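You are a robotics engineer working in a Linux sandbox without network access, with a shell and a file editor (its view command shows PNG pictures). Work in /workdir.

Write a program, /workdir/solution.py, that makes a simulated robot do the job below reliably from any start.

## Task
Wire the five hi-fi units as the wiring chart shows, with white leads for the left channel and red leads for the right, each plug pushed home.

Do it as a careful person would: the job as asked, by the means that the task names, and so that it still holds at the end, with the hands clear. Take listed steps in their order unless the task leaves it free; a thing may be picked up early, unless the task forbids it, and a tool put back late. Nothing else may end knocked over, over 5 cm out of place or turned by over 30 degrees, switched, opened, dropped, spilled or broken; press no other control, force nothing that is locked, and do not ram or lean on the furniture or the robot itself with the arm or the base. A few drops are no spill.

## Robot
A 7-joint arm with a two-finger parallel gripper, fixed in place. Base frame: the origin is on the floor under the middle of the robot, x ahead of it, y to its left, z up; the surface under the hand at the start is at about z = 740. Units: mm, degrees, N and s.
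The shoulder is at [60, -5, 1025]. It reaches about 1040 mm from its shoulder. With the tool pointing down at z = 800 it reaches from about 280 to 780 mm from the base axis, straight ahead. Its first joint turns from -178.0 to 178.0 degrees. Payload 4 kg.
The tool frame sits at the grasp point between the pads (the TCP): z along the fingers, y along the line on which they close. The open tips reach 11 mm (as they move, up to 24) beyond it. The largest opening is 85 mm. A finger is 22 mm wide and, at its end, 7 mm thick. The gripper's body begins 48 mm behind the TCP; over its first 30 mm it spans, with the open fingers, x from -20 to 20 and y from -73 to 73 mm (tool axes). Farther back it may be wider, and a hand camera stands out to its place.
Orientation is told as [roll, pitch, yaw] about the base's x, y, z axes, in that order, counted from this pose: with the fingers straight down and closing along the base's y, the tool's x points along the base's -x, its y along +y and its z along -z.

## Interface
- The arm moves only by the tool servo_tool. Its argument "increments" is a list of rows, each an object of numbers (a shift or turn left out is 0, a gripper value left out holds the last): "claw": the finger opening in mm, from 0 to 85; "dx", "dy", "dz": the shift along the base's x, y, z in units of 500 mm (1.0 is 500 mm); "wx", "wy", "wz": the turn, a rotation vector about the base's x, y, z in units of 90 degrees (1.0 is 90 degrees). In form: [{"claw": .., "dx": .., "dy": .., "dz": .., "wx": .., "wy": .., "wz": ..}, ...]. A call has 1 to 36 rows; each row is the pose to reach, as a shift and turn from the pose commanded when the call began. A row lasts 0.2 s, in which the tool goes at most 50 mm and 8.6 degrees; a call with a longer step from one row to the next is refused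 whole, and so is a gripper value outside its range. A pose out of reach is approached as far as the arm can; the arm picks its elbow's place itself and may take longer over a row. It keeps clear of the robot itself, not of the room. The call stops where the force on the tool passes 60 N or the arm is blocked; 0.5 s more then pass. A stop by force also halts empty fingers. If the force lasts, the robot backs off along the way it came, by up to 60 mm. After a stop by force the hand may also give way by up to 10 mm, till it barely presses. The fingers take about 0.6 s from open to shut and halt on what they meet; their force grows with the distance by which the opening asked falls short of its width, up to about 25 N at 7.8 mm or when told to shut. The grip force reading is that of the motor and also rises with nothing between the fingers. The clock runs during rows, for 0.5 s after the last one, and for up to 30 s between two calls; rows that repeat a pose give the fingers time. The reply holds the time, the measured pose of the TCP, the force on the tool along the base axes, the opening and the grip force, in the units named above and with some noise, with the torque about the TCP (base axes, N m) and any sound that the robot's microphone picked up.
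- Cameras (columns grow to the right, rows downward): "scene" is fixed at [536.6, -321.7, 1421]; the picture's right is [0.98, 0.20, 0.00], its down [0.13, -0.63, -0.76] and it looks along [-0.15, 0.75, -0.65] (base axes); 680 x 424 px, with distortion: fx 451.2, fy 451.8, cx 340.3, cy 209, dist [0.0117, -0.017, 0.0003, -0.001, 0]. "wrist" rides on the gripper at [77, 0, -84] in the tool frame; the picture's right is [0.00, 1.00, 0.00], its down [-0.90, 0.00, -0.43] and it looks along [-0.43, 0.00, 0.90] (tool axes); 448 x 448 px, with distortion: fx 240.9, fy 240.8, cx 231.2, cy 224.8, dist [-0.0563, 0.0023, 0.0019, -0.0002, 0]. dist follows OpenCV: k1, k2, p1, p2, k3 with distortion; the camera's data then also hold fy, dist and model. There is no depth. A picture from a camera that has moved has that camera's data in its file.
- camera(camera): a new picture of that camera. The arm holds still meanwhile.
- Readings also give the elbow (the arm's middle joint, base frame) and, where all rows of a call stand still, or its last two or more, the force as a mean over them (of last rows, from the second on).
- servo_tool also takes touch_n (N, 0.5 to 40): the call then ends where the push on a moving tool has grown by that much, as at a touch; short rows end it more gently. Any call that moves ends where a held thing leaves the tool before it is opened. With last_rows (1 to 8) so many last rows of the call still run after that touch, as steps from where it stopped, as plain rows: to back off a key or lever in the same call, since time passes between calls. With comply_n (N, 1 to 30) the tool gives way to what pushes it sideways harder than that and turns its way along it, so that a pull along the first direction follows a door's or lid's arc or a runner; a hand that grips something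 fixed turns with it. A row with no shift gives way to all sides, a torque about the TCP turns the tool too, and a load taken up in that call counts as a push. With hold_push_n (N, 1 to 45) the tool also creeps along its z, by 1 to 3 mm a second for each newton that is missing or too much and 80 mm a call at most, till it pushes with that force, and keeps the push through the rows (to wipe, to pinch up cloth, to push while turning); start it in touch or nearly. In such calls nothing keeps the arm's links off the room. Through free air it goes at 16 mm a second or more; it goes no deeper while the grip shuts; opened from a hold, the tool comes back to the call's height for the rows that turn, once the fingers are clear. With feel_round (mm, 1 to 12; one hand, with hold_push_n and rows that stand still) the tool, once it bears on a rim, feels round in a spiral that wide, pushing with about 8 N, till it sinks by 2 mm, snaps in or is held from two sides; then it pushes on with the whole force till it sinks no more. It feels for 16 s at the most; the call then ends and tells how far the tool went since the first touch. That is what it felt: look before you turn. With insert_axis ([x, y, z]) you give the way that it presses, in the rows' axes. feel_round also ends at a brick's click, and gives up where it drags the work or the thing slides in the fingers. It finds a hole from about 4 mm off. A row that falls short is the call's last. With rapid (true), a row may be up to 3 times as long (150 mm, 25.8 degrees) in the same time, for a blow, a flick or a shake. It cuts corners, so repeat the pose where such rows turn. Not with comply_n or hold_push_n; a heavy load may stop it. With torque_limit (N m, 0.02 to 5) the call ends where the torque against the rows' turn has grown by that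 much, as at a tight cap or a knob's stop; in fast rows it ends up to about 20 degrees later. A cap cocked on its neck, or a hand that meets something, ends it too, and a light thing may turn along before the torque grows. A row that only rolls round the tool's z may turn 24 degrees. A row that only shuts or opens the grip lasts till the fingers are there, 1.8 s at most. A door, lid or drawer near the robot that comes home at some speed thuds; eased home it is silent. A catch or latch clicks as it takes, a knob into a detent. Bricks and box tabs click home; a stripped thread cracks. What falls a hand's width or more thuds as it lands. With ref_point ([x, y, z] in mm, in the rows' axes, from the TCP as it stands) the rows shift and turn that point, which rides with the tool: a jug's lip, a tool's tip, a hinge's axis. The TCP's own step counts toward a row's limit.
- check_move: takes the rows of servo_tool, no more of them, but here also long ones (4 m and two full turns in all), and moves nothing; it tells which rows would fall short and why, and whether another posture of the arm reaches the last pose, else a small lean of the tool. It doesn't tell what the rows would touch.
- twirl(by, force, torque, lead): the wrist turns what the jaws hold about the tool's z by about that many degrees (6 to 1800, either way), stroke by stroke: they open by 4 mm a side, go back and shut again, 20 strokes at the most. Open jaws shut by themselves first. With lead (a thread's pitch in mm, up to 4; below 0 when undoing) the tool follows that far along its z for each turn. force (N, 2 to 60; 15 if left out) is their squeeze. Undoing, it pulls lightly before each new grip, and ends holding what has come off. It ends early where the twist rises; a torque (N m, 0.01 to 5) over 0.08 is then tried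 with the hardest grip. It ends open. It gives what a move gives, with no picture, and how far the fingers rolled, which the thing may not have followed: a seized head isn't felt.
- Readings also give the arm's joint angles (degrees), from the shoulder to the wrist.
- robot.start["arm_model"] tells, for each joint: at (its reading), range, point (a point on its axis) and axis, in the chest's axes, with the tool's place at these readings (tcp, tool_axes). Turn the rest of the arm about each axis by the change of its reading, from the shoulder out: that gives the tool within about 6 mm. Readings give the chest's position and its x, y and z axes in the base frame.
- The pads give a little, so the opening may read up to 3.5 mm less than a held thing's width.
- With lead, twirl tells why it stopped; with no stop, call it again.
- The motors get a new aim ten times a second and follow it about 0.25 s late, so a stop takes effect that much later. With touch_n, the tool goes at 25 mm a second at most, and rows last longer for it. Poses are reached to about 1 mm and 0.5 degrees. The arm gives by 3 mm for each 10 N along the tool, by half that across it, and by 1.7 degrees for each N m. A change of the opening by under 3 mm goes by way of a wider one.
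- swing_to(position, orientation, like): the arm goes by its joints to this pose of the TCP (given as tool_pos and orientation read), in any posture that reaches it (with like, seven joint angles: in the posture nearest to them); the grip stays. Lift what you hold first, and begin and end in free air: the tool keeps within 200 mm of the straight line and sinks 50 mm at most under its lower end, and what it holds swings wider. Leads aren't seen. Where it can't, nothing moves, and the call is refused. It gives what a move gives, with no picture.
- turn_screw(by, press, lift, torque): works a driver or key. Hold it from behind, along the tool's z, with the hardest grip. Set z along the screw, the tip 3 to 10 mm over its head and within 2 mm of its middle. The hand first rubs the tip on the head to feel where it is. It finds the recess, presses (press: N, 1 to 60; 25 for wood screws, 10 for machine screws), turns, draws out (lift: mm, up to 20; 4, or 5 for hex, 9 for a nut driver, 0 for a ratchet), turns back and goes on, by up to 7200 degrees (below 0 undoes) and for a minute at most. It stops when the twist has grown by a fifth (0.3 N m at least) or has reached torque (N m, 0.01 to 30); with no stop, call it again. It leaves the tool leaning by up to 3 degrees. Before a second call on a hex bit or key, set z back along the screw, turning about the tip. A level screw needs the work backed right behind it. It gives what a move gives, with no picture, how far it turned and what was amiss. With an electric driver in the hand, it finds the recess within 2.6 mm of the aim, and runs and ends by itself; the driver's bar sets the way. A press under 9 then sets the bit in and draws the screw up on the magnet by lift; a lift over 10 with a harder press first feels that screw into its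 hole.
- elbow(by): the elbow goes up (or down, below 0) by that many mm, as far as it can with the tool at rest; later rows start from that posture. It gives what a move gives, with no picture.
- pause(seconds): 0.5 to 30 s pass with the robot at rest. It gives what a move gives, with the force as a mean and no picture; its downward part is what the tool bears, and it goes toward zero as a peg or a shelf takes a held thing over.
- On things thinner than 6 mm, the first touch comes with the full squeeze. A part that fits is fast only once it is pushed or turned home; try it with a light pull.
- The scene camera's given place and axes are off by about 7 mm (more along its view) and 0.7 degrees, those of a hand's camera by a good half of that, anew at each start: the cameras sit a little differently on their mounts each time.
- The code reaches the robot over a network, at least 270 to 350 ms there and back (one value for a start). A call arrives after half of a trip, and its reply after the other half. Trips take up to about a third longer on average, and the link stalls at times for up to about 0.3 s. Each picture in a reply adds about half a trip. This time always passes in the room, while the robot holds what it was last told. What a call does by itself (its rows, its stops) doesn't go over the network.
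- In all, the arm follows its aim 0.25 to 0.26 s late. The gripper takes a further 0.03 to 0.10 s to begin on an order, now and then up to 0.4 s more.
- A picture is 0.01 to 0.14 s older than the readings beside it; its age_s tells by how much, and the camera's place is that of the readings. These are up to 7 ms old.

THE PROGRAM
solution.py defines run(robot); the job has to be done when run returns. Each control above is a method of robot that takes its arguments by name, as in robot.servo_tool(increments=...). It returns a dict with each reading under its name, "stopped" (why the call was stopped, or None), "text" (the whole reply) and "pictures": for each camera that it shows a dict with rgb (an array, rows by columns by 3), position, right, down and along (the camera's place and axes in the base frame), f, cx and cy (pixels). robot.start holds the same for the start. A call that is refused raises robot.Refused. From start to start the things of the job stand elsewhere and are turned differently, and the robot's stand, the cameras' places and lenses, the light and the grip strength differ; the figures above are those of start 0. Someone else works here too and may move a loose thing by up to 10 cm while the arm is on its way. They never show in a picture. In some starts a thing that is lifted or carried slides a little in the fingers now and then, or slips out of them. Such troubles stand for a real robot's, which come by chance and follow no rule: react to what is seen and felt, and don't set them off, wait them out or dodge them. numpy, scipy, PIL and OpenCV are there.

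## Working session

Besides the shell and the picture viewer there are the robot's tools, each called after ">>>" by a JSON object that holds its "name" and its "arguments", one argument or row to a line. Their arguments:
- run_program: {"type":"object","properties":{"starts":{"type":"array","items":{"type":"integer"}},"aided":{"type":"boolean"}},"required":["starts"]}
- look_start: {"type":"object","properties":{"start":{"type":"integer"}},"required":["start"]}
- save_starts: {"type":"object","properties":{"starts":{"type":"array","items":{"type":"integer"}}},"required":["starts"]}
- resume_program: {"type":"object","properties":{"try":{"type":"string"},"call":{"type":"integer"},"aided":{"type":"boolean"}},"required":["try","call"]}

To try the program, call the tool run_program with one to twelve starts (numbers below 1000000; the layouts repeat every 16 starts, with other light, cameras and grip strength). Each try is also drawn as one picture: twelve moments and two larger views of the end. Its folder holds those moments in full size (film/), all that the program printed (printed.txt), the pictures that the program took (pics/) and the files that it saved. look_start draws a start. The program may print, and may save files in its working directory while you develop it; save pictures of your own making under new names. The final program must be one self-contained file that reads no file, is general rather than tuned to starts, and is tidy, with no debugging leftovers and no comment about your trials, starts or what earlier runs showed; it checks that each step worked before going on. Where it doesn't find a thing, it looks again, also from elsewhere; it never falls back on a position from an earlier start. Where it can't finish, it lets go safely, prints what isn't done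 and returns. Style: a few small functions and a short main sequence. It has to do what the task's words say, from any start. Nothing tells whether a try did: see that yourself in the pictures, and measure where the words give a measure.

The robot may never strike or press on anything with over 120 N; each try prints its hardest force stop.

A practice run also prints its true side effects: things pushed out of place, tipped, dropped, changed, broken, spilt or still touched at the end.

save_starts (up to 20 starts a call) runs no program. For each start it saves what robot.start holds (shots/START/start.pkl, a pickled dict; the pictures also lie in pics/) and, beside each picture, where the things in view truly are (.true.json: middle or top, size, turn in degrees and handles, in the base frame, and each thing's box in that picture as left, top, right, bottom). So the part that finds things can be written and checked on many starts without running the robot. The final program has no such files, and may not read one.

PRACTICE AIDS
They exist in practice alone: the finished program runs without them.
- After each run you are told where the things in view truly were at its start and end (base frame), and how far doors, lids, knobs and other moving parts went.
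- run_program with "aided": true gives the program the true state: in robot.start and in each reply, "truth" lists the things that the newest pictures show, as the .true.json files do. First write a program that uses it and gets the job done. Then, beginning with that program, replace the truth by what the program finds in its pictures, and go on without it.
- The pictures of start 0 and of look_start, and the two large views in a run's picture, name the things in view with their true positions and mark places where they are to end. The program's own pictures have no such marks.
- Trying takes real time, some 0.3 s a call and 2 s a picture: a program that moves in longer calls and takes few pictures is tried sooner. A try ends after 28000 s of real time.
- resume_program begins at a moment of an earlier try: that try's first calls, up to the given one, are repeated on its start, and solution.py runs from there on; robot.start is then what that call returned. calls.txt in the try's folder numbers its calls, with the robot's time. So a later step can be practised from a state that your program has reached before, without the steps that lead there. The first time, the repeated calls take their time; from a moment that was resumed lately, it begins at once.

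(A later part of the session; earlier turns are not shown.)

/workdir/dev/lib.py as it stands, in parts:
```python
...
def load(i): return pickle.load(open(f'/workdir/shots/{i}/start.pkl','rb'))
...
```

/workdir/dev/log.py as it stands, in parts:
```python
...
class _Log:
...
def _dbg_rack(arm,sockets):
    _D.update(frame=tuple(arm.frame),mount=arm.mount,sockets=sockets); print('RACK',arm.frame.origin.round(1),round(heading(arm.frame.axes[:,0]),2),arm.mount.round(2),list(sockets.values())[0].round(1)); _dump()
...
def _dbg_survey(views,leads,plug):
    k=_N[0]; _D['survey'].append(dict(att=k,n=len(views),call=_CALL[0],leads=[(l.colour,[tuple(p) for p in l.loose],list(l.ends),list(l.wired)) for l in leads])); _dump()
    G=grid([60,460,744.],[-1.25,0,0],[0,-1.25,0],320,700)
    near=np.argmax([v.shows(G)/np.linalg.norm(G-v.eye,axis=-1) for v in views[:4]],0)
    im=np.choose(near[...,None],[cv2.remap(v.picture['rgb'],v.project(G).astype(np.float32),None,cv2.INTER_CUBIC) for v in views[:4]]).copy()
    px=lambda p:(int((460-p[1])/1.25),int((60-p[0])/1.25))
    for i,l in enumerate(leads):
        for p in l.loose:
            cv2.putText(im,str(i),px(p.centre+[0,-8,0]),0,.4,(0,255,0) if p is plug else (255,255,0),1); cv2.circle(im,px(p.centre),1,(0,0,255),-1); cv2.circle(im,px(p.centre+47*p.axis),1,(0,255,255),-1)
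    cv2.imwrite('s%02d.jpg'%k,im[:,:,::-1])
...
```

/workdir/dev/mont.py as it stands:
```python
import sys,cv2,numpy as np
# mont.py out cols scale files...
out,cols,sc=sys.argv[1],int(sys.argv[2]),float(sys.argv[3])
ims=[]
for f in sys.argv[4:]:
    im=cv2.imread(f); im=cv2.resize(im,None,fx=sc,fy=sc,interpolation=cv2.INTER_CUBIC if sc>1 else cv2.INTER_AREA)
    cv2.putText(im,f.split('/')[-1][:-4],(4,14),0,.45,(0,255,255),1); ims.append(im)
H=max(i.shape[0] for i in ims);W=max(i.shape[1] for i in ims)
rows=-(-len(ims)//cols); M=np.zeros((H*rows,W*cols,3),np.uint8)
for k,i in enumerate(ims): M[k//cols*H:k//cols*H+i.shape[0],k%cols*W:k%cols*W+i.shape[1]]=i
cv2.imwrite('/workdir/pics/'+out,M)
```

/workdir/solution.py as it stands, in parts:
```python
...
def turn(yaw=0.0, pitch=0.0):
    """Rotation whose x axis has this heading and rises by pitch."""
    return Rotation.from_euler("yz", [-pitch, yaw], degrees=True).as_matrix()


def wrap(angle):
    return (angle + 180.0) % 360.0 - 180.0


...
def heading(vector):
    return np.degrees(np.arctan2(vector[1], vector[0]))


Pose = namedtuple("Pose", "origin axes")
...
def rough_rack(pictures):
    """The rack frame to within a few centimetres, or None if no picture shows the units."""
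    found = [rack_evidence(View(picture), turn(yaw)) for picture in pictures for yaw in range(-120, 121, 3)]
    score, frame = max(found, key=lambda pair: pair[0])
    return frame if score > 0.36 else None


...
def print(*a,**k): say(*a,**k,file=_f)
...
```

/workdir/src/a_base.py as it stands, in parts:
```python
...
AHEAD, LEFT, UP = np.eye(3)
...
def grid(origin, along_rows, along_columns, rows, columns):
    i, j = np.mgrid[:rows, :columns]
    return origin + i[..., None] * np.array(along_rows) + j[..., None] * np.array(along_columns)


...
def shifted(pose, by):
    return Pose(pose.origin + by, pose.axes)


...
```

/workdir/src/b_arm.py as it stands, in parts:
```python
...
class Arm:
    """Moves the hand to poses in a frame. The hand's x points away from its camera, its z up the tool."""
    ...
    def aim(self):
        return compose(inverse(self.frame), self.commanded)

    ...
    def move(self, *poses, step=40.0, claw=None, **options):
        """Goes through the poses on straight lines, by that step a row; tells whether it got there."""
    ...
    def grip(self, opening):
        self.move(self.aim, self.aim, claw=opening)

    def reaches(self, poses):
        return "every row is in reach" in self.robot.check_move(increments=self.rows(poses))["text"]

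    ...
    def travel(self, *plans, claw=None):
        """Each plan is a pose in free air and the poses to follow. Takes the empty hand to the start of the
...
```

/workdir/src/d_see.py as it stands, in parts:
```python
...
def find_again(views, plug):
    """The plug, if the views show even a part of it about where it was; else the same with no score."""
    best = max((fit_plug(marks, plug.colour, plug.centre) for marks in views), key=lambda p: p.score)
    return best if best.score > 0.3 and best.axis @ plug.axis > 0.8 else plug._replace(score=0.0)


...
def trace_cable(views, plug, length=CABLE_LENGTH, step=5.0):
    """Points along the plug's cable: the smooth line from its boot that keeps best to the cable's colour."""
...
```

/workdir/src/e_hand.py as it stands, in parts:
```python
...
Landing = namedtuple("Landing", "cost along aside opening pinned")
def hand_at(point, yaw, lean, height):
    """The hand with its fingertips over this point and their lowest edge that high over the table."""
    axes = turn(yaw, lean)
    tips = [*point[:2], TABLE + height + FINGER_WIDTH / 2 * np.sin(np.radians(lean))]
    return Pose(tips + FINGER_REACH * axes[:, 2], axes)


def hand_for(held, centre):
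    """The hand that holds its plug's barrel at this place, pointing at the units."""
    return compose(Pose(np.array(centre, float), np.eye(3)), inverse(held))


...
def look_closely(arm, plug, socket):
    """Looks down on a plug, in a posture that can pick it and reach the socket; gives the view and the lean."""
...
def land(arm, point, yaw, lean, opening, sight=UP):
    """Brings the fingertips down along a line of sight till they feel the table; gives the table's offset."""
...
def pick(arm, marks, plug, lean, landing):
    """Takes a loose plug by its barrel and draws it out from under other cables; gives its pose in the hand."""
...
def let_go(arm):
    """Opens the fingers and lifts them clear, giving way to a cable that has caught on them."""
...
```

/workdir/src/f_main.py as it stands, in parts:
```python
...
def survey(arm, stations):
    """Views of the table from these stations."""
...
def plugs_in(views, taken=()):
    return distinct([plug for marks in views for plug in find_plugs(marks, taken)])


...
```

View /workdir/pics/m.png

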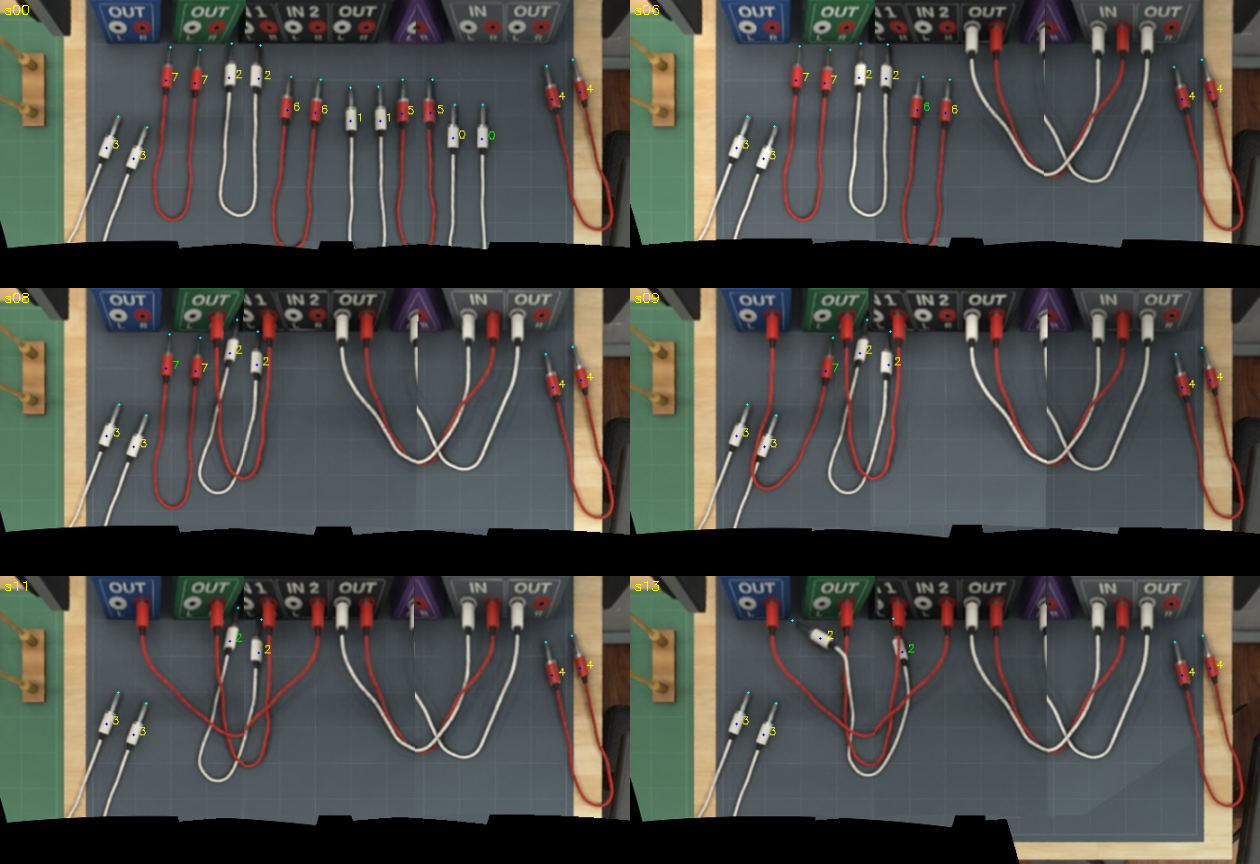

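View /workdir/pics/m2.png

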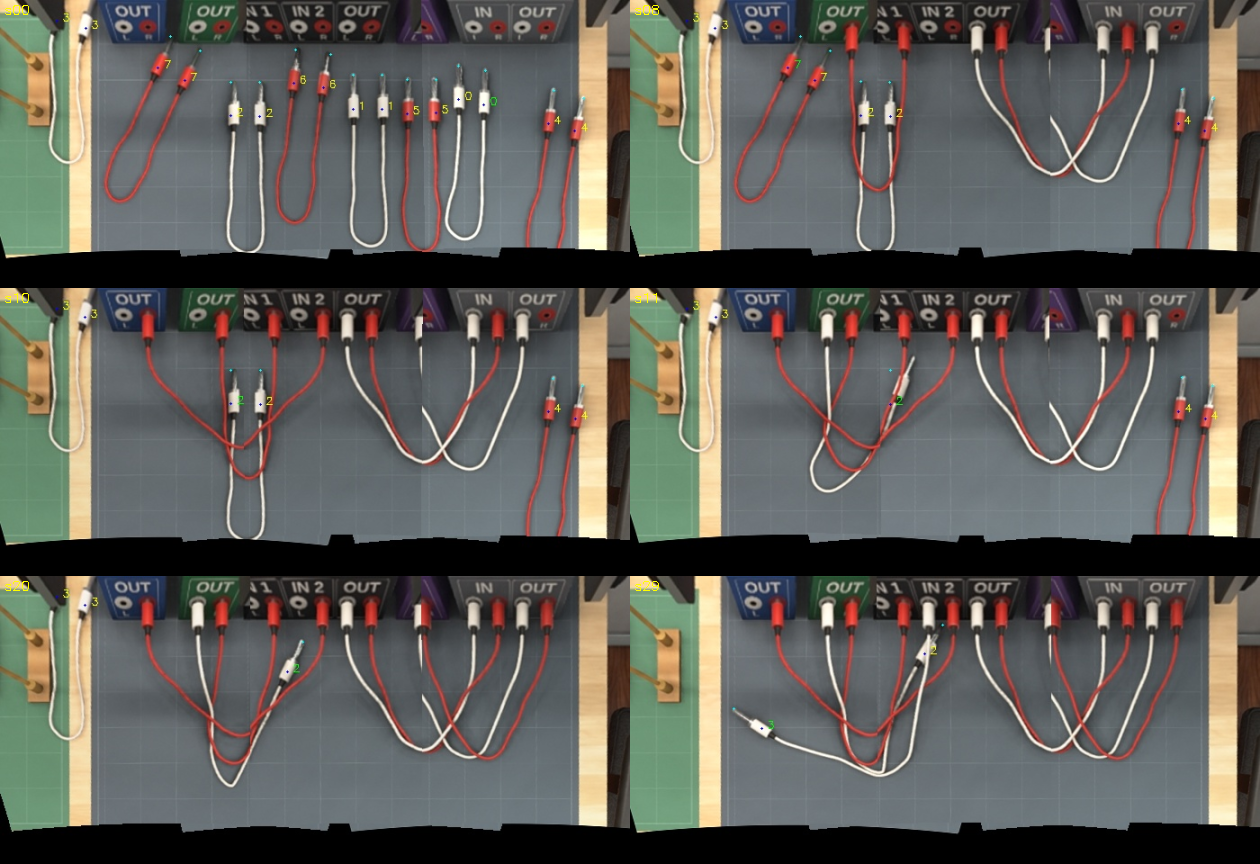

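View /workdir/pics/m3.png

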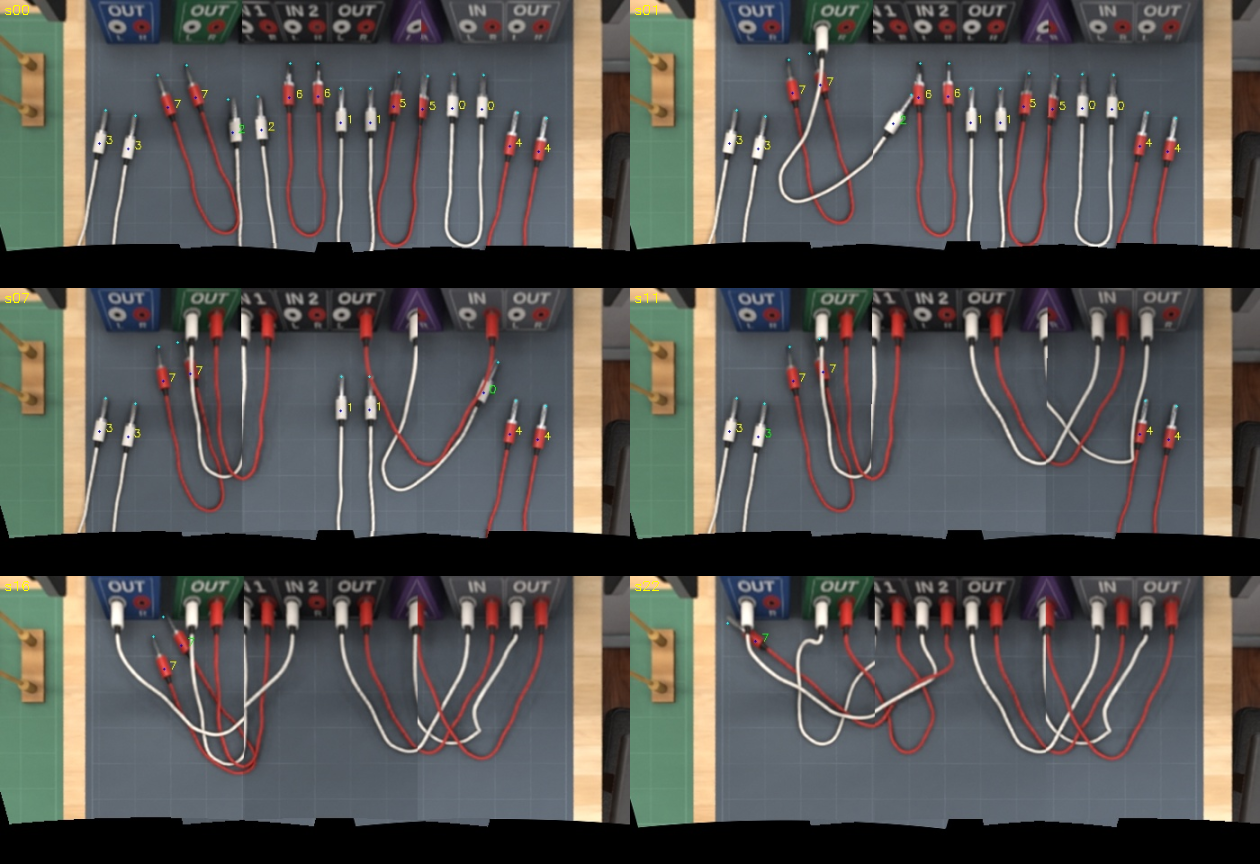

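```bash
cd /workdir && ls dev runs | head -70; grep -h RACK runs/*/log.txt | sort -u | head -40; head -c 600 shots/0/pics/*scene*.true.json; sed -n 1,45p runs/014_start7/calls.txt | cut -c1-110
```

```text
dev:
cal1.py
ed.py
hand.py
hd.py
head.py
ik.py
lib.py
log.py
mont.py
mos.py
mos2.py
run_collect.py
run_x.py
sum.sh
t_col.py
t_crop.py
t_edges.py
t_fp.py
t_land.py
t_marks.py
t_plug.py
t_rings.py
t_rough.py
t_seat.py
t_slid.py
t_trace.py
t_x.py

runs:
002_start5
003_start5
004_start5
005_start5
007_start0
007_start9
008_start10
008_start14
008_start22
008_start3
008_start8
008_start9
009_start1
009_start11
009_start12
009_start13
009_start15
009_start2
009_start3
009_start4
009_start6
009_start7
009_start9
010_start2
010_start7
011_start2
012_start1
013_start10
013_start2
013_start7
013_start9
014_start10
014_start2
014_start7
014_start9
RACK [ 350.4 -555.4    0. ] -45.01 [-4.37 -1.27 -7.89 -0.13 -0.02 -0.19] [  0.  283.4 774.5]
RACK [ 350.4 -555.4    0. ] -45.02 [-4.45 -1.29 -7.95 -0.16 -0.   -0.18] [  0.  283.4 774.6]
RACK [ 540.4 -201.     0. ] 0.0 [-0.29 -3.91  2.81  0.06  0.28 -0.05] [  0.  288.4 774.7]
RACK [ 540.5 -201.     0. ] 0.03 [-0.26 -4.19  2.84 -0.05  0.28 -0.05] [  0.  288.6 774.8]
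RACK [ 540.6 -201.     0. ] -0.03 [ 0.65 -3.92  2.51 -0.1   0.22 -0.03] [  0.  289.4 775.2]
RACK [ 590.4 -203.     0. ] 0.01 [ 2.26 -3.38  4.72 -0.11  0.06  0.14] [  0.  290.9 774.9]
RACK [ 590.5 -202.9    0. ] 0.02 [ 2.53 -3.16  4.72 -0.1   0.05  0.13] [  0.  291.2 775. ]
RACK [ 590.5 -202.9    0. ] 0.02 [ 2.7  -3.16  4.9  -0.1   0.06  0.12] [  0.  291.3 775. ]
RACK [560.1 343.7   0. ] 44.99 [ 2.79  3.59  5.98 -0.12 -0.14  0.26] [  0.  290.8 774.6]
RACK [560.3 343.9   0. ] 44.96 [ 2.93  3.74  6.18 -0.13 -0.15  0.28] [  0.  290.8 774.6]
{"time_s": 0.0, "things": [{"name": "white jack lead", "centre": [288.0, 383.0, 743.0], "corners": [[229.0, 343.0, 742.0], [253.0, 316.0, 742.0], [362.0, 437.0, 747.0], [332.0, 463.0, 747.0]], "top_z": 747.0, "box": [257, 208, 329, 251]}, {"name": "white jack plug", "centre": [354.0, 488.0, 747.0], "size": [14.0, 14.0, 70.0], "yaw": 139.0, "tilt": 90, "foot_top_z": [740.0, 754.0], "box": [317, 197, 342, 210]}, {"name": "white jack plug", "centre": [384.0, 462.0, 747.0], "size": [14.0, 14.0, 70.0], "yaw": 139.0, "tilt": 90, "foot_top_z": [740.0, 754.0], "box": [328, 205, 353, 219]}, {"name": "r1 8.4 s servo_tool
2 19.4 s swing_to
3 19.8 s check_move
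4 23.0 s servo_tool
5 23.3 s camera
6 23.7 s check_move
7 25.8 s servo_tool
8 26.1 s camera
9 26.6 s check_move
10 28.8 s servo_tool
11 29.1 s camera
12 31.6 s check_move
13 33.4 s servo_tool
14 33.8 s camera
15 34.3 s check_move
16 36.5 s servo_tool
17 36.8 s camera
18 37.3 s check_move
19 39.1 s servo_tool
20 39.5 s camera
21 40.0 s check_move
22 42.0 s servo_tool
23 42.3 s camera
24 42.8 s check_move
25 45.1 s servo_tool
26 45.5 s camera
27 50.2 s check_move
28 53.0 s servo_tool
29 53.3 s camera
30 53.8 s check_move
31 56.4 s servo_tool
32 56.7 s camera
33 57.2 s check_move
34 59.1 s servo_tool
35 59.4 s camera
36 59.9 s check_move
37 61.7 s servo_tool
38 62.0 s camera
39 72.7 s check_move
40 74.9 s servo_tool
41 75.2 s camera
42 75.8 s check_move
43 78.2 s servo_tool
44 78.6 s camera
45 79.2 s check_move
```

```bash
cd /workdir && cat dev/run_x.py | head -50; cat > dev/t_lay.py <<'E'
import json,glob,pickle,sys,numpy as np
sys.path.insert(0,'/workdir')
import solution as S
for s in range(16):
    st=pickle.load(open(f'shots/{s}/start.pkl','rb'))
    f=S.rough_rack(st['pictures'].values()); y=round(S.heading(f.axes[:,0])/15)*15
    f=S.Pose(f.origin,S.turn(y))
    base=(-f.origin)@f.axes
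    P={}
    for j in glob.glob(f'shots/{s}/pics/*.true.json'):
        for t in json.load(open(j))['things']:
            if 'plug' in t['name']: P[tuple(t['centre'])]=t
    L=[]
    for t in P.values():
        c=(np.array(t['centre'])-f.origin)@f.axes; a=S.wrap(t['yaw']-90-y); a=(a+90)%180-90
        c=c-12*S.turn(a)[:,0]
        L.append((round(c[1]),t['name'][0],round(c[0]),round(a)))
    L.sort(reverse=True)
    print(s,y,base[:2].round(),' '.join(f'{k}({x},{yy},{a})' for yy,k,x,a in L[::2]))
E
python3 dev/t_lay.py; grep -n "MOVE 0\|RACK" runs/014_start*/log.txt; grep -B3 "MOVE 0" runs/014_start7/log.txt runs/014_start10/log.txt | cut -c1-150
```

```text
def run(robot):
    rng=np.random.default_rng(0)
    arm=Arm(robot)
    arm.frame = rough_rack(list(robot.start["pictures"].values()))
    goal=compose(arm.frame,Pose(np.array([-150,0,960.]),turn()))
    b=heading(goal.origin-[60,0,0]); tw=wrap(heading(goal.axes[:,0])-b)
    t=robot.start['time_s']
    r=robot.swing_to(position=goal.origin.tolist(),orientation=Rotation.from_matrix(goal.axes).as_euler("xyz",degrees=True).tolist(),like=[float(x) for x in [b-38,35,-58,100,-150,-62,tw-27]])
    print(r['text'], goal.origin)
    cmd=goal.origin.copy(); R=goal.axes.copy()
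    def go(d,n,rest,w=(0,0,0)):
        nonlocal cmd,R
        rows=[dict(zip(('dx','dy','dz','wx','wy','wz'),map(float,[*(d*(k+1)/n/500),*(np.array(w)*(k+1)/n/90)]))) for k in range(n)]
        rows+=rows[-1:]*rest
        r=robot.servo_tool(increments=rows); cmd=cmd+d; R=Rotation.from_rotvec(w,degrees=True).as_matrix()@R
        Rm=Rotation.from_euler('xyz',r['orientation'],degrees=True).as_matrix()
        print('t',r['time_s'],'d',d.round(1),n,rest,'err',(np.array(r['tool_pos'])-cmd).round(1),Rotation.from_matrix(Rm@R.T).as_rotvec(degrees=True).round(1),[int(q) for q in r['joint angles']])
    go(np.array([0,0,-100.]),4,3)
    c=cmd.copy()
    for s,n,rest in [(0,1,2)]*2+[(0.2,1,2)]*4+[(1,1,2)]*6+[(5,2,2)]*4+[(50,4,0)]*3+[(50,4,2)]*3+[(50,4,4)]*3+[(50,10,2)]*3:
        d=c+s*unit(rng.normal(size=3)*[1,1,.5])-cmd
        go(d,n,rest)
        if s==50: go(np.zeros(3),1,2)
0 45 [-680.   60.] w(-41,349,-8) r(-85,207,-1) w(-94,114,4) r(-88,39,0) w(-138,-37,-8)
1 45 [-650.  192.] w(-196,284,-4) w(-198,244,-4) w(-124,132,-7) r(-88,54,-1) w(-67,-32,8)
2 0 [-578.  222.] w(-127,340,-11) r(-76,246,19) w(-112,155,5) r(-63,78,1) w(-98,6,0)
3 0 [-536.  114.] w(-104,345,24) r(-137,216,29) w(-121,162,-1) r(-141,82,1) w(-97,5,5)
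4 45 [-638.   90.] w(-163,287,-29) w(-183,251,-29) w(-120,129,4) r(-77,46,2) w(-98,-30,0)
5 0 [-596.  204.] w(-56,331,-24) r(-140,234,-12) w(-130,148,-9) r(-52,67,-13) w(-155,-14,0)
6 0 [-584.  234.] w(-165,289,37) w(-150,245,33) w(-81,118,-3) r(-91,44,0) w(-131,-42,-4)
7 0 [-524.  204.] w(-66,318,-21) r(-62,228,4) w(-103,141,-3) r(-109,65,-7) w(-70,-19,5)
8 0 [-596.  270.] w(-171,314,-1) w(-171,274,-1) w(-74,163,-8) r(-135,72,4) w(-106,-1,2)
9 -45 [-620.  132.] w(49,366,-15) r(-14,226,-26) w(-81,124,-1) r(-36,38,-8) w(-72,-44,1)
10 45 [-644.  174.] w(-149,332,-21) r(-55,250,-5) w(-51,164,-3) r(-96,83,-6) w(-112,-5,1)
11 45 [-680.   36.] w(-99,321,-17) r(-117,203,18) w(-125,116,2) r(-65,39,-2) w(-102,-39,6)
12 0 [-590.  198.] w(-113,319,20) r(-150,237,-5) w(-105,134,4) r(-109,60,-3) w(-92,-15,-4)
13 0 [-590.   96.] w(-73,328,29) r(-128,229,-25) w(-93,133,-4) r(-83,57,-8) w(-90,-26,0)
14 0 [-596.  198.] w(-60,356,3) r(-94,218,4) w(-139,141,-3) r(-78,55,-7) w(-134,-23,-9)
15 0 [-536.  144.] w(-54,300,8) r(-44,183,1) w(-145,139,-3) r(-88,54,-6) w(-97,-31,5)
runs/014_start10/log.txt:19:RACK [560.1 343.7   0. ] 44.99 [ 2.79  3.59  5.98 -0.12 -0.14  0.26] [  0.  290.8 774.6]
runs/014_start10/log.txt:35:MOVE 0 t 85.0 white [-133. -210.] -1 0.91 ('equaliser', 'OUT', 'white') -255
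runs/014_start2/log.txt:19:RACK [ 590.5 -202.9    0. ] 0.02 [ 2.53 -3.16  4.72 -0.1   0.05  0.13] [  0.  291.2 775. ]
runs/014_start2/log.txt:35:MOVE 0 t 86.5 white [-125.  137.] 8 0.84 ('streamer', 'OUT', 'white') 200
runs/014_start7/log.txt:19:RACK [ 540.6 -201.     0. ] -0.03 [ 0.65 -3.92  2.51 -0.1   0.22 -0.03] [  0.  289.4 775.2]
runs/014_start7/log.txt:35:MOVE 0 t 81.2 white [-119.  136.] -5 0.89 ('streamer', 'OUT', 'white') 198
runs/014_start9/log.txt:19:RACK [ 350.4 -555.4    0. ] -45.02 [-4.45 -1.29 -7.95 -0.16 -0.   -0.18] [  0.  283.4 774.6]
runs/014_start9/log.txt:37:MOVE 0 t 80.9 white [ -85. -212.] -3 0.91 ('equaliser', 'OUT', 'white') -263
runs/014_start7/log.txt-  #46 servo_tool t=81 [435.7, -439.8, 940.1] [0.3, -0.1, 0.2] F [0.5, -0.4, 0.6] gap 85.3 q [-71, 50, -52, 64, -142, -81, 26] 
runs/014_start7/log.txt-  #47 pic
runs/014_start7/log.txt-   seats []
runs/014_start7/log.txt:MOVE 0 t 81.2 white [-119.  136.] -5 0.89 ('streamer', 'OUT', 'white') 198
--
runs/014_start10/log.txt-  #46 servo_tool t=85 [653.9, 96.8, 939.5] [0.4, 0.2, 45.2] F [0.8, 1.4, -0.6] gap 85.2 q [-11, 54, -54, 57, -138, -85, 13] 
runs/014_start10/log.txt-  #47 pic
runs/014_start10/log.txt-   seats []
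runs/014_start10/log.txt:MOVE 0 t 85.0 white [-133. -210.] -1 0.91 ('equaliser', 'OUT', 'white') -255
```

```bash
cd /workdir && cat > dev/xbuild.py <<'E'
# xbuild.py RUN expfile : solution.py = src + experiment, with the frame of that run
import sys,pickle,numpy as np
d=pickle.load(open(f'/workdir/runs/{sys.argv[1]}/d.pkl','rb'))
s=''.join(open('/workdir/'+f).read() for f in 'src/a_base.py src/b_arm.py src/c_rack.py src/d_see.py src/e_hand.py dev/log.py src/f_main.py'.split())
s+=f'''
def setup(robot):
    arm=Arm(_Log(robot)); arm.frame=Pose(np.array({d['frame'][0].tolist()}),np.array({d['frame'][1].tolist()})); arm.mount=np.array({d['mount'].tolist()})
    sockets={{k:np.array(v) for k,v in { {k:v.tolist() for k,v in d['sockets'].items()} }.items()}}
    _dbg_rack(arm,sockets)
    return arm,sockets
'''+open(sys.argv[2]).read()
open('/workdir/solution.py','w').write(s)
E
cp solution.py dev/sol_014.py
python3 - <<'E'
s=open('/workdir/dev/log.py').read()
s=s.replace("G=grid([60,460,744.],[-1.25,0,0],[0,-1.25,0],320,700)","G=grid([40,460,744.],[-1.25,0,0],[0,-1.25,0],320,700)").replace("int((60-p[0])/1.25)","int((40-p[0])/1.25)")
open('/workdir/dev/log.py','w').write(s)
E
cat > dev/x1.py <<'E'
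def snap(arm):
    views=survey(arm,[(-165,-240),(-165,0),(-165,240)]); _dbg_survey(views,[],None); _N[0]+=1
    pl=plugs_in(views); print([(p.colour[0],*p.centre[:2].round().tolist(),round(heading(p.axis))) for p in sorted(pl,key=lambda p:-p.centre[1])]); return views,pl
def near(pl,c,x,y): return min((p for p in pl if p.colour==c),key=lambda p:np.hypot(p.centre[0]-x,p.centre[1]-y))
def drag(arm,views,plug,i,gx,h=20,step=10):
    cable=trace_cable(views,plug); place=cable[i]; yaw=heading(cable[i-2]-cable[i+2]); goal=np.array([gx,place[1],743])
    arm.travel([hand_at(place, yaw, 0, 130), hand_at(place, yaw, 0, 0), hand_at(goal, 0, 0, 0)], claw=16)
    land(arm, place, yaw, 0, 16); arm.grip(0); print('gap',arm.gap)
    arm.move(hand_at(place, yaw, 0, h), hand_at(goal, 0, 0, h), step=step)
    arm.move(hand_at(arm.aim.origin, 0, 0, 5)); let_go(arm)
def lift(arm,plug,gx,over):
    marks,lean=look_closely(arm,plug,np.array([0,plug.centre[1],774.])); seen=find_again([marks],plug)
    held=pick(arm,marks,seen,lean,Landing(0,0,0,23,False)); y=plug.centre[1]
    arm.move(shifted(arm.aim,30*UP),hand_for(held,[gx-over,y,790]),hand_for(held,[gx,y,752]),step=15); let_go(arm)
def run(robot):
    arm,sockets=setup(robot)
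    views,pl=snap(arm)
    for y in (185,):
      for x in (-260,-280,-300,-320):
        for lean in (0,15): say(x,y,lean,arm.reaches([hand_at([-150,y],0,lean,50),hand_at([x,y],0,lean,0)]))
    drag(arm,views,near(pl,'red',-74,184),5,-280); views,pl=snap(arm)
    drag(arm,views,near(pl,'red',-68,-108),5,-290); views,pl=snap(arm)
    drag(arm,views,near(pl,'red',-71,-147),5,-290); views,pl=snap(arm)
    lift(arm,near(pl,'red',-125,63),-240,30); views,pl=snap(arm)
    lift(arm,near(pl,'red',-131,23),-240,30); views,pl=snap(arm)
    lift(arm,near(pl,'white',-81,-219),-240,0); views,pl=snap(arm)
    lift(arm,near(pl,'white',-78,-178),-240,0); views,pl=snap(arm)
E
python3 dev/xbuild.py 014_start7 dev/x1.py && python3 -c "import solution"
```

```text
(no output)
```

>>> {"name": "resume_program", "arguments": {
  "try": "014_start7",
  "call": 47
}}

```text
start 7: the program crashed; ended at 104 s after 30 calls; force stops 0; side effects: none; picture: runs/015_start7/film.png
truly, at the start (base frame, mm): white jack lead middle [309.0, -76.0, 743.0]; white jack plug middle [433.0, -64.0, 747.0], turned 87.0 degrees; white jack plug middle [430.0, -104.0, 747.0], turned 87.0 degrees; red jack lead middle [303.0, -144.0, 743.0]; red jack plug middle [427.0, -140.0, 747.0], turned 83.0 degrees; red jack plug middle [422.0, -180.0, 747.0], turned 83.0 degrees; white jack lead middle [347.0, 135.0, 743.0]; white jack plug middle [469.0, 110.0, 747.0], turned 69.0 degrees; white jack plug middle [455.0, 72.0, 747.0], turned 69.0 degrees; red jack lead middle [353.0, -3.0, 743.0]; red jack plug middle [474.0, 25.0, 747.0], turned 94.0 degrees; red jack plug middle [477.0, -15.0, 747.0], turned 94.0 degrees; white jack lead middle [345.0, -254.0, 743.0]; white jack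 plug middle [466.0, -222.0, 747.0], turned 95.0 degrees; white jack plug middle [470.0, -262.0, 747.0], turned 95.0 degrees; red jack lead middle [361.0, -330.0, 743.0]
truly, at the end (base frame, mm): white jack lead middle [309.0, -76.0, 743.0]; white jack plug middle [433.0, -64.0, 747.0], turned 87.0 degrees; white jack plug middle [430.0, -104.0, 747.0], turned 87.0 degrees; red jack lead middle [303.0, -144.0, 743.0]; red jack plug middle [427.0, -140.0, 747.0], turned 83.0 degrees; red jack plug middle [422.0, -180.0, 747.0], turned 83.0 degrees; white jack lead middle [347.0, 135.0, 743.0]; white jack plug middle [469.0, 110.0, 747.0], turned 69.0 degrees; white jack plug middle [455.0, 72.0, 747.0], turned 69.0 degrees; red jack lead middle [353.0, -3.0, 743.0]; red jack plug middle [474.0, 25.0, 747.0], turned 94.0 degrees; red jack plug middle [477.0, -15.0, 747.0], turned 94.0 degrees; white jack lead middle [345.0, -254.0, 743.0]; white jack plug middle [466.0, -222.0, 747.0], turned 95.0 degrees; white jack plug middle [470.0, -262.0, 747.0], turned 95.0 degrees; red jack lead middle [361.0, -330.0, 743.0]
-260 185 0 False
-260 185 15 False
-280 185 0 False
-280 185 15 False
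-300 185 0 False
-300 185 15 False
-320 185 0 False
-320 185 15 False
Traceback (most recent call last):
  File "solution.py", line 1052, in run
    drag(arm,views,near(pl,'red',-74,184),5,-280); views,pl=snap(arm)
    ~~~~^^^^^^^^^^^^^^^^^^^^^^^^^^^^^^^^^^^^^^^^^
  File "solution.py", line 1038, in drag
    arm.travel([hand_at(place, yaw, 0, 130), hand_at(place, yaw, 0, 0), hand_at(goal, 0, 0, 0)], claw=16)
    ~~~~~~~~~~^^^^^^^^^^^^^^^^^^^^^^^^^^^^^^^^^^^^^^^^^^^^^^^^^^^^^^^^^^^^^^^^^^^^^^^^^^^^^^^^^^^^^^^^^^^
  File "solution.py", line 222, in travel
    raise Trouble("a pose is out of reach")
<run_path>.Trouble: a pose is out of reach
```

```bash
cd /workdir && cut -c1-330 runs/015_start7/log.txt; cat dev/ik.py | head -60
```

```text
RACK [ 540.6 -201.     0. ] -0.03 [ 0.65 -3.92  2.51 -0.1   0.22 -0.03] [  0.  289.4 775.2]
  #2 servo_tool t=81 [375.3, -440.7, 941.7] [-0.1, -0.2, 0.0] F [0.2, -0.5, 0.1] gap 85.3 q [-80, 46, -53, 73, -143, -76, 28] 
  #3 pic
  #5 servo_tool t=85 [375.0, -201.9, 940.2] [0.1, 0.2, -0.1] F [-0.6, 0.3, -0.5] gap 85.3 q [-76, 28, -61, 107, -151, -61, 3] 
  #6 pic
  #8 servo_tool t=88 [377.4, 37.2, 941.0] [-0.2, 0.2, -0.1] F [-0.9, 0.8, -0.4] gap 85.3 q [-43, 19, -63, 116, -158, -56, -30] 
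  #9 pic
[('w', -81.0, 317.0, -19), ('w', -96.0, 279.0, -23), ('r', -78.0, 226.0, 0), ('r', -76.0, 185.0, 0), ('w', -119.0, 137.0, -4), ('w', -121.0, 99.0, -3), ('r', -125.0, 63.0, -4), ('r', -130.0, 23.0, -9), ('w', -85.0, -23.0, 6), ('w', -82.0, -63.0, 3), ('r', -68.0, -108.0, -3), ('r', -68.0, -147.0, 5), ('w', -78.0, -178.0, -3), ('w
  check: would fall short: row 2 (row 2: joint 4 at its end (1 is at the shoulder); short by 9.0 mm and 0.0 degrees; no clear posture reaches the last pose from here; it does with the tool turned by [-15.0, 0.0, 0.0] degrees about the base axes)
  check: would fall short: row 2 (row 2: joint 4 at its end (1 is at the shoulder); short by 97.0 mm and 0.0 degrees; no clear posture reaches the last pose from here; it does with the tool turned by [-21.0, 21.0, -5.0] degrees about the base axes)
  check: would fall short: row 2 (row 2: joint 4 at its end (1 is at the shoulder); short by 30.0 mm and 0.0 degrees; no clear posture reaches the last pose from here; it does with the tool turned by [-11.0, 11.0, 0.0] degrees about the base axes)
  check: would fall short: row 2 (row 2: joint 4 at its end (1 is at the shoulder); short by 114.0 mm and 0.0 degrees; no clear posture reaches the last pose from here; it does with the tool turned by [-21.0, 21.0, -5.0] degrees about the base axes)
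  check: would fall short: row 2 (row 2: joint 4 at its end (1 is at the shoulder); short by 49.0 mm and 0.0 degrees; no clear posture reaches the last pose from here; it does with the tool turned by [-11.0, 11.0, 0.0] degrees about the base axes)
  check: would fall short: row 2 (row 2: joint 4 at its end (1 is at the shoulder); short by 135.0 mm and 0.0 degrees; no clear posture reaches the last pose from here; it does with the tool turned by [-21.0, 21.0, -5.0] degrees about the base axes)
  check: would fall short: row 2 (row 2: joint 4 at its end (1 is at the shoulder); short by 67.0 mm and 0.0 degrees; no clear posture reaches the last pose from here; it does with the tool turned by [0.0, 15.0, 0.0] degrees about the base axes)
  check: would fall short: row 2 (row 2: joint 4 at its end (1 is at the shoulder); short by 154.0 mm and 0.0 degrees; no clear posture reaches the last pose from here; it does with the tool turned by [0.0, 30.0, 0.0] degrees about the base axes)
  check: would fall short: row 3 (row 3: joint 4 at its end (1 is at the shoulder); short by 29.0 mm and 1.0 degrees; no clear posture reaches the last pose from here; it does with the tool turned by [-11.0, 11.0, 0.0] degrees about the base axes)
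  #19 servo_tool t=96 [377.6, 35.7, 970.3] [0.0, 0.0, 0.0] F [0.8, 0.1, -1.0] gap 85.3 q [-47, 16, -66, 112, -162, -61, -26] 
  #20 swing_to t=98 [360.3, -50.9, 990.1] [0.0, 0.2, 0.0] F [0.3, 0.9, 1.3] gap 85.3 q [-69, 12, -69, 112, -167, -63, -5] 
  check: would fall short: row 3 (row 3: joint 4 at its end (1 is at the shoulder); short by 33.0 mm and 1.0 degrees; no clear posture reaches the last pose from here; it does with the tool turned by [-11.0, 11.0, 0.0] degrees about the base axes)
  #22 servo_tool t=100 [360.4, -51.0, 990.1] [0.0, 0.2, -0.1] F [0.16, 0.08, -0.08] gap 85.3 q [-69, 12, -69, 112, -167, -63, -5] 
REFUSED it found no way there; nothing moved
  check: would fall short: row 3 (row 3: joint 4 at its end (1 is at the shoulder); short by 33.0 mm and 1.0 degrees; no clear posture reaches the last pose from here; it does with the tool turned by [-11.0, 11.0, 0.0] degrees about the base axes)
  #24 servo_tool t=102 [360.4, -51.0, 990.1] [0.0, 0.2, -0.1] F [0.22, -0.11, 0.15] gap 85.3 q [-69, 12, -69, 112, -167, -63, -5] 
REFUSED it found no way there; nothing moved
  check: would fall short: row 3 (row 3: joint 4 at its end (1 is at the shoulder); short by 33.0 mm and 1.0 degrees; no clear posture reaches the last pose from here; it does with the tool turned by [-11.0, 11.0, 0.0] degrees about the base axes)
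  #26 servo_tool t=104 [360.4, -51.0, 990.1] [0.0, 0.2, -0.1] F [-0.1, 0.28, 0.06] gap 85.3 q [-69, 12, -69, 112, -167, -63, -5] 
REFUSED it found no way there; nothing moved
  check: would fall short: row 3 (row 3: joint 4 at its end (1 is at the shoulder); short by 33.0 mm and 1.0 degrees; no clear posture reaches the last pose from here; it does with the tool turned by [-11.0, 11.0, 0.0] degrees about the base axes)
import sys; sys.path.insert(0,'/workdir/dev')
from lib import *
from head import rot
from scipy.optimize import least_squares
s=load(5); m=s['arm_model']; P=np.array(m['point'])+[0,0,1024.8]; A=np.array(m['axis']); q0=np.array(m['at'])
def fk(q):
    R=np.eye(3); t=np.zeros(3); el=None
    for i in range(7):
        if i==3: el=R@P[3]+t
        Ri=Rot.from_rotvec(A[i]*(q[i]-q0[i]),degrees=True).as_matrix()
        t=t+R@(P[i]-Ri@P[i]); R=R@Ri
    return R@(np.array(m['tcp'])+[0,0,1024.8])+t,R@np.array(m['tool_axes']).T,el
for r in (330,400,500,600,700,760):
  for pit in (0,-10,-20):
    o=[]
    for q3 in (0,20,40,60,80):
        R=rot([0,pit,0])
        def f(x):
            q=np.r_[x[:2],q3,x[2:]]; p,Q,_=fk(q); return np.r_[p-[r,0,770],300*Rot.from_matrix(Q@R.T).as_rotvec()]
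        z=least_squares(f,[q3/3,40,90,-q3/2,55,-170]); q=np.r_[z.x[:2],q3,z.x[2:]]
        o.append('%s%s'%(q[[1,3,4,5,6]].round().astype(int).tolist(),'' if z.cost<1 else 'X'))
    print(r,pit,*o)
```

```bash
cd /workdir && python3 - <<'E'
s=open('dev/x1.py').read()
s=s.replace("hand_at(goal, 0, 0, 0)]","hand_at(goal, 0, -12, 0)]").replace("hand_at(goal, 0, 0, h)","hand_at(goal, 0, -12, h)").replace("hand_at(arm.aim.origin, 0, 0, 5)","hand_at(goal, 0, -12, 3)")
s=s.replace("for lean in (0,15)","for lean in (-8,-15)")
s=s.replace("def snap","leans_for=lambda p:[0]\ndef snap").replace("-240,30)","-235,20)")
open('dev/x1.py','w').write(s)
E
python3 dev/xbuild.py 014_start7 dev/x1.py && python3 -c "import solution"
```

```text
(no output)
```

>>> {"name": "resume_program", "arguments": {
  "try": "014_start7",
  "call": 47
}}

```text
start 7: the program crashed; ended at 169 s after 57 calls; force stops 0; side effects: hf left lead3 is still touched; picture: runs/016_start7/film.png
truly, at the start (base frame, mm): white jack lead middle [309.0, -76.0, 743.0]; white jack plug middle [433.0, -64.0, 747.0], turned 87.0 degrees; white jack plug middle [430.0, -104.0, 747.0], turned 87.0 degrees; red jack lead middle [303.0, -144.0, 743.0]; red jack plug middle [427.0, -140.0, 747.0], turned 83.0 degrees; red jack plug middle [422.0, -180.0, 747.0], turned 83.0 degrees; white jack lead middle [347.0, 135.0, 743.0]; white jack plug middle [469.0, 110.0, 747.0], turned 69.0 degrees; white jack plug middle [455.0, 72.0, 747.0], turned 69.0 degrees; red jack lead middle [353.0, -3.0, 743.0]; red jack plug middle [474.0, 25.0, 747.0], turned 94.0 degrees; red jack plug middle [477.0, -15.0, 747.0], turned 94.0 degrees; white jack lead middle [345.0, -254.0, 743.0]; white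 jack plug middle [466.0, -222.0, 747.0], turned 95.0 degrees; white jack plug middle [470.0, -262.0, 747.0], turned 95.0 degrees; red jack lead middle [361.0, -330.0, 743.0]
truly, at the end (base frame, mm): white jack lead middle [309.0, -76.0, 743.0]; white jack plug middle [432.0, -64.0, 747.0], turned 87.0 degrees; white jack plug middle [430.0, -104.0, 747.0], turned 87.0 degrees; red jack lead middle [303.0, -144.0, 743.0]; red jack plug middle [427.0, -140.0, 747.0], turned 83.0 degrees; red jack plug middle [422.0, -180.0, 747.0], turned 83.0 degrees; white jack lead middle [347.0, 135.0, 743.0]; white jack plug middle [469.0, 110.0, 747.0], turned 69.0 degrees; white jack plug middle [455.0, 72.0, 747.0], turned 69.0 degrees; red jack lead middle [247.0, 42.0, 743.0]; red jack plug middle [383.0, 27.0, 747.0], turned 78.0 degrees; red jack plug middle [332.0, -42.0, 747.0], turned 66.0 degrees; white jack lead middle [345.0, -253.0, 743.0]; white jack plug middle [466.0, -222.0, 747.0], turned 95.0 degrees; white jack plug middle [470.0, -262.0, 747.0], turned 95.0 degrees; red jack lead middle [248.0, -373.0, 743.0]
-260 185 -8 True
-260 185 -15 True
-280 185 -8 True
-280 185 -15 True
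-300 185 -8 True
-300 185 -15 True
-320 185 -8 False
-320 185 -15 True
Traceback (most recent call last):
  File "solution.py", line 1055, in run
    drag(arm,views,near(pl,'red',-71,-147),5,-290); views,pl=snap(arm)
    ~~~~^^^^^^^^^^^^^^^^^^^^^^^^^^^^^^^^^^^^^^^^^^
  File "solution.py", line 1040, in drag
    land(arm, place, yaw, 0, 16); arm.grip(0); print('gap',arm.gap)
    ~~~~^^^^^^^^^^^^^^^^^^^^^^^^
  File "solution.py", line 660, in land
    raise Trouble("the fingers came down on something")
<run_path>.Trouble: the fingers came down on something
```

```bash
cd /workdir && r=runs/016_start7; python3 dev/mont.py m.png 2 0.9 $r/s0*.jpg; grep -v "pic" $r/log.txt | cut -c1-160 | sed -n 5,45p
```

```text
[('w', -81.0, 317.0, -19), ('w', -96.0, 279.0, -21), ('r', -78.0, 225.0, 0), ('r', -75.0, 185.0, 0), ('w', -119.0, 136.0, -6), ('w', -121.0, 99.0, -3), ('r', -1
  check: would fall short: row 2 (row 2: joint 4 at its end (1 is at the shoulder); short by 26.0 mm and 0.0 degrees; no clear posture reaches the last pose fro
  #19 servo_tool t=96 [418.1, -20.4, 893.2] [0.1, 0.1, 2.7] F [-0.5, -0.6, -0.2] gap 16.6 q [-43, 29, -55, 114, -148, -52, -26] 
  #20 servo_tool t=98 [418.1, -18.2, 800.9] [0.0, 0.1, 3.2] F [-0.5, 0.3, 0.3] gap 16.6 q [-34, 39, -44, 120, -134, -38, -38] 
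  #21 servo_tool t=101 [418.3, -19.8, 764.2] [0.0, 0.0, 3.2] F [-0.2, 0.0, 0.9] gap 16.6 q [-30, 42, -38, 122, -128, -32, -43] stopped in row 14: the force on t
   touch 0.3 [ 0.6 -0.4  0. ]
  #22 servo_tool t=103 [418.2, -19.9, 764.2] [-0.1, 0.0, 3.2] F [-0.07, 0.14, -0.09] gap 2.8 q [-30, 42, -38, 122, -128, -32, -43] 
gap 2.8
  #23 servo_tool t=108 [266.1, -18.0, 782.9] [0.0, 12.2, -0.3] F [0.0, -0.3, -0.7] gap 2.8 q [-34, 36, -41, 137, -136, -34, -44] 
  #24 servo_tool t=109 [266.0, -17.6, 765.8] [0.0, 11.9, -0.3] F [-0.7, -0.8, 11.7] gap 2.8 q [-31, 39, -37, 138, -132, -30, -48] 
  #25 servo_tool t=111 [266.1, -17.5, 765.8] [0.0, 11.9, -0.3] F [0.09, 0.01, 0.36] gap 25.3 q [-31, 39, -37, 138, -132, -30, -48] 
  #26 servo_tool t=116 [265.2, -20.0, 869.2] [-0.1, 11.8, -0.3] F [-0.4, -0.5, 0.1] gap 25.3 q [-50, 23, -58, 132, -155, -50, -26] 
  #28 servo_tool t=118 [378.3, 40.4, 941.2] [0.0, 0.0, 0.0] F [0.7, -0.3, -0.9] gap 85.1 q [-42, 19, -62, 116, -159, -56, -30] 
  #31 servo_tool t=121 [372.2, -201.3, 937.2] [0.1, 0.0, 0.0] F [0.0, 0.6, 0.0] gap 85.1 q [-75, 27, -59, 108, -152, -60, 4] 
  #34 servo_tool t=124 [375.1, -443.8, 939.7] [0.3, 0.0, 0.1] F [0.5, 0.0, 0.1] gap 85.1 q [-80, 46, -52, 73, -143, -77, 29] 
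[('w', -81.0, 316.0, -21), ('w', -96.0, 278.0, -23), ('r', -169.0, 231.0, -12), ('r', -219.0, 164.0, -28), ('w', -119.0, 136.0, -4), ('w', -121.0, 99.0, -3), ('
  #37 servo_tool t=129 [423.6, -310.4, 891.8] [-0.2, 0.2, -3.0] F [0.0, 0.1, 0.2] gap 15.9 q [-70, 42, -50, 92, -144, -63, 7] 
  #38 servo_tool t=131 [424.0, -309.8, 801.9] [0.0, -0.2, -3.0] F [0.3, -0.5, 0.7] gap 15.9 q [-67, 49, -44, 97, -137, -51, 1] 
  #39 servo_tool t=134 [424.5, -309.3, 764.3] [0.0, -0.2, -3.0] F [-0.1, 0.8, 1.0] gap 15.9 q [-66, 52, -42, 98, -133, -47, -1] stopped in row 15: the force on 
   touch 0.4 [0.4 0.  0. ]
  #40 servo_tool t=136 [424.3, -309.6, 764.4] [-0.1, -0.2, -3.0] F [-0.4, 0.05, -0.05] gap 2.8 q [-66, 52, -42, 99, -133, -47, -1] 
gap 2.8
  #41 servo_tool t=140 [255.0, -308.9, 779.9] [-0.2, 12.3, -0.4] F [-0.5, -0.7, -0.3] gap 2.8 q [-76, 45, -39, 113, -131, -50, 4] 
  #42 servo_tool t=142 [255.4, -308.4, 765.8] [-0.2, 12.2, -0.3] F [-0.2, 0.2, 6.6] gap 2.8 q [-75, 46, -38, 113, -129, -49, 3] 
  #43 servo_tool t=144 [255.6, -308.2, 765.8] [-0.2, 12.2, -0.3] F [-0.13, -0.11, 0.18] gap 25.8 q [-75, 46, -38, 113, -129, -49, 3] 
  #44 servo_tool t=149 [254.4, -309.4, 868.8] [-0.2, 12.2, -0.3] F [0.3, -0.9, 0.1] gap 25.8 q [-81, 35, -46, 109, -142, -61, 15] 
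  #46 servo_tool t=151 [377.6, -439.5, 943.0] [0.2, 0.0, 0.1] F [0.4, 0.4, 1.0] gap 85.1 q [-78, 45, -49, 73, -146, -76, 30] 
  #49 servo_tool t=154 [374.9, -204.6, 938.8] [0.0, -0.1, 0.1] F [-0.1, -0.4, 0.2] gap 85.1 q [-74, 26, -57, 107, -154, -59, 6] 
  #52 servo_tool t=157 [372.8, 39.3, 940.2] [-0.1, -0.1, 0.1] F [-0.8, 0.6, 0.1] gap 85.1 q [-41, 17, -60, 117, -160, -55, -28] 
[('w', -81.0, 316.0, -21), ('w', -96.0, 278.0, -21), ('r', -169.0, 231.0, -12), ('r', -219.0, 164.0, -25), ('w', -120.0, 136.0, -6), ('w', -121.0, 99.0, -3), ('
  #55 servo_tool t=163 [330.8, -360.5, 892.3] [0.3, -0.1, 19.8] F [-0.9, 1.6, 0.5] gap 16.6 q [-87, 41, -56, 97, -141, -62, 38] 
  #56 servo_tool t=165 [330.7, -362.0, 802.6] [0.2, -0.1, 19.8] F [-0.1, 0.2, -0.7] gap 16.6 q [-83, 49, -49, 102, -133, -51, 32] 
  #57 servo_tool t=169 [331.9, -362.5, 766.7] [0.1, 0.0, 19.8] F [0.2, 0.3, 0.4] gap 16.6 q [-81, 52, -45, 103, -129, -47, 29] stopped in row 13: the force on t
   touch 2.8 [ 1.1 -0.6  0. ]
```

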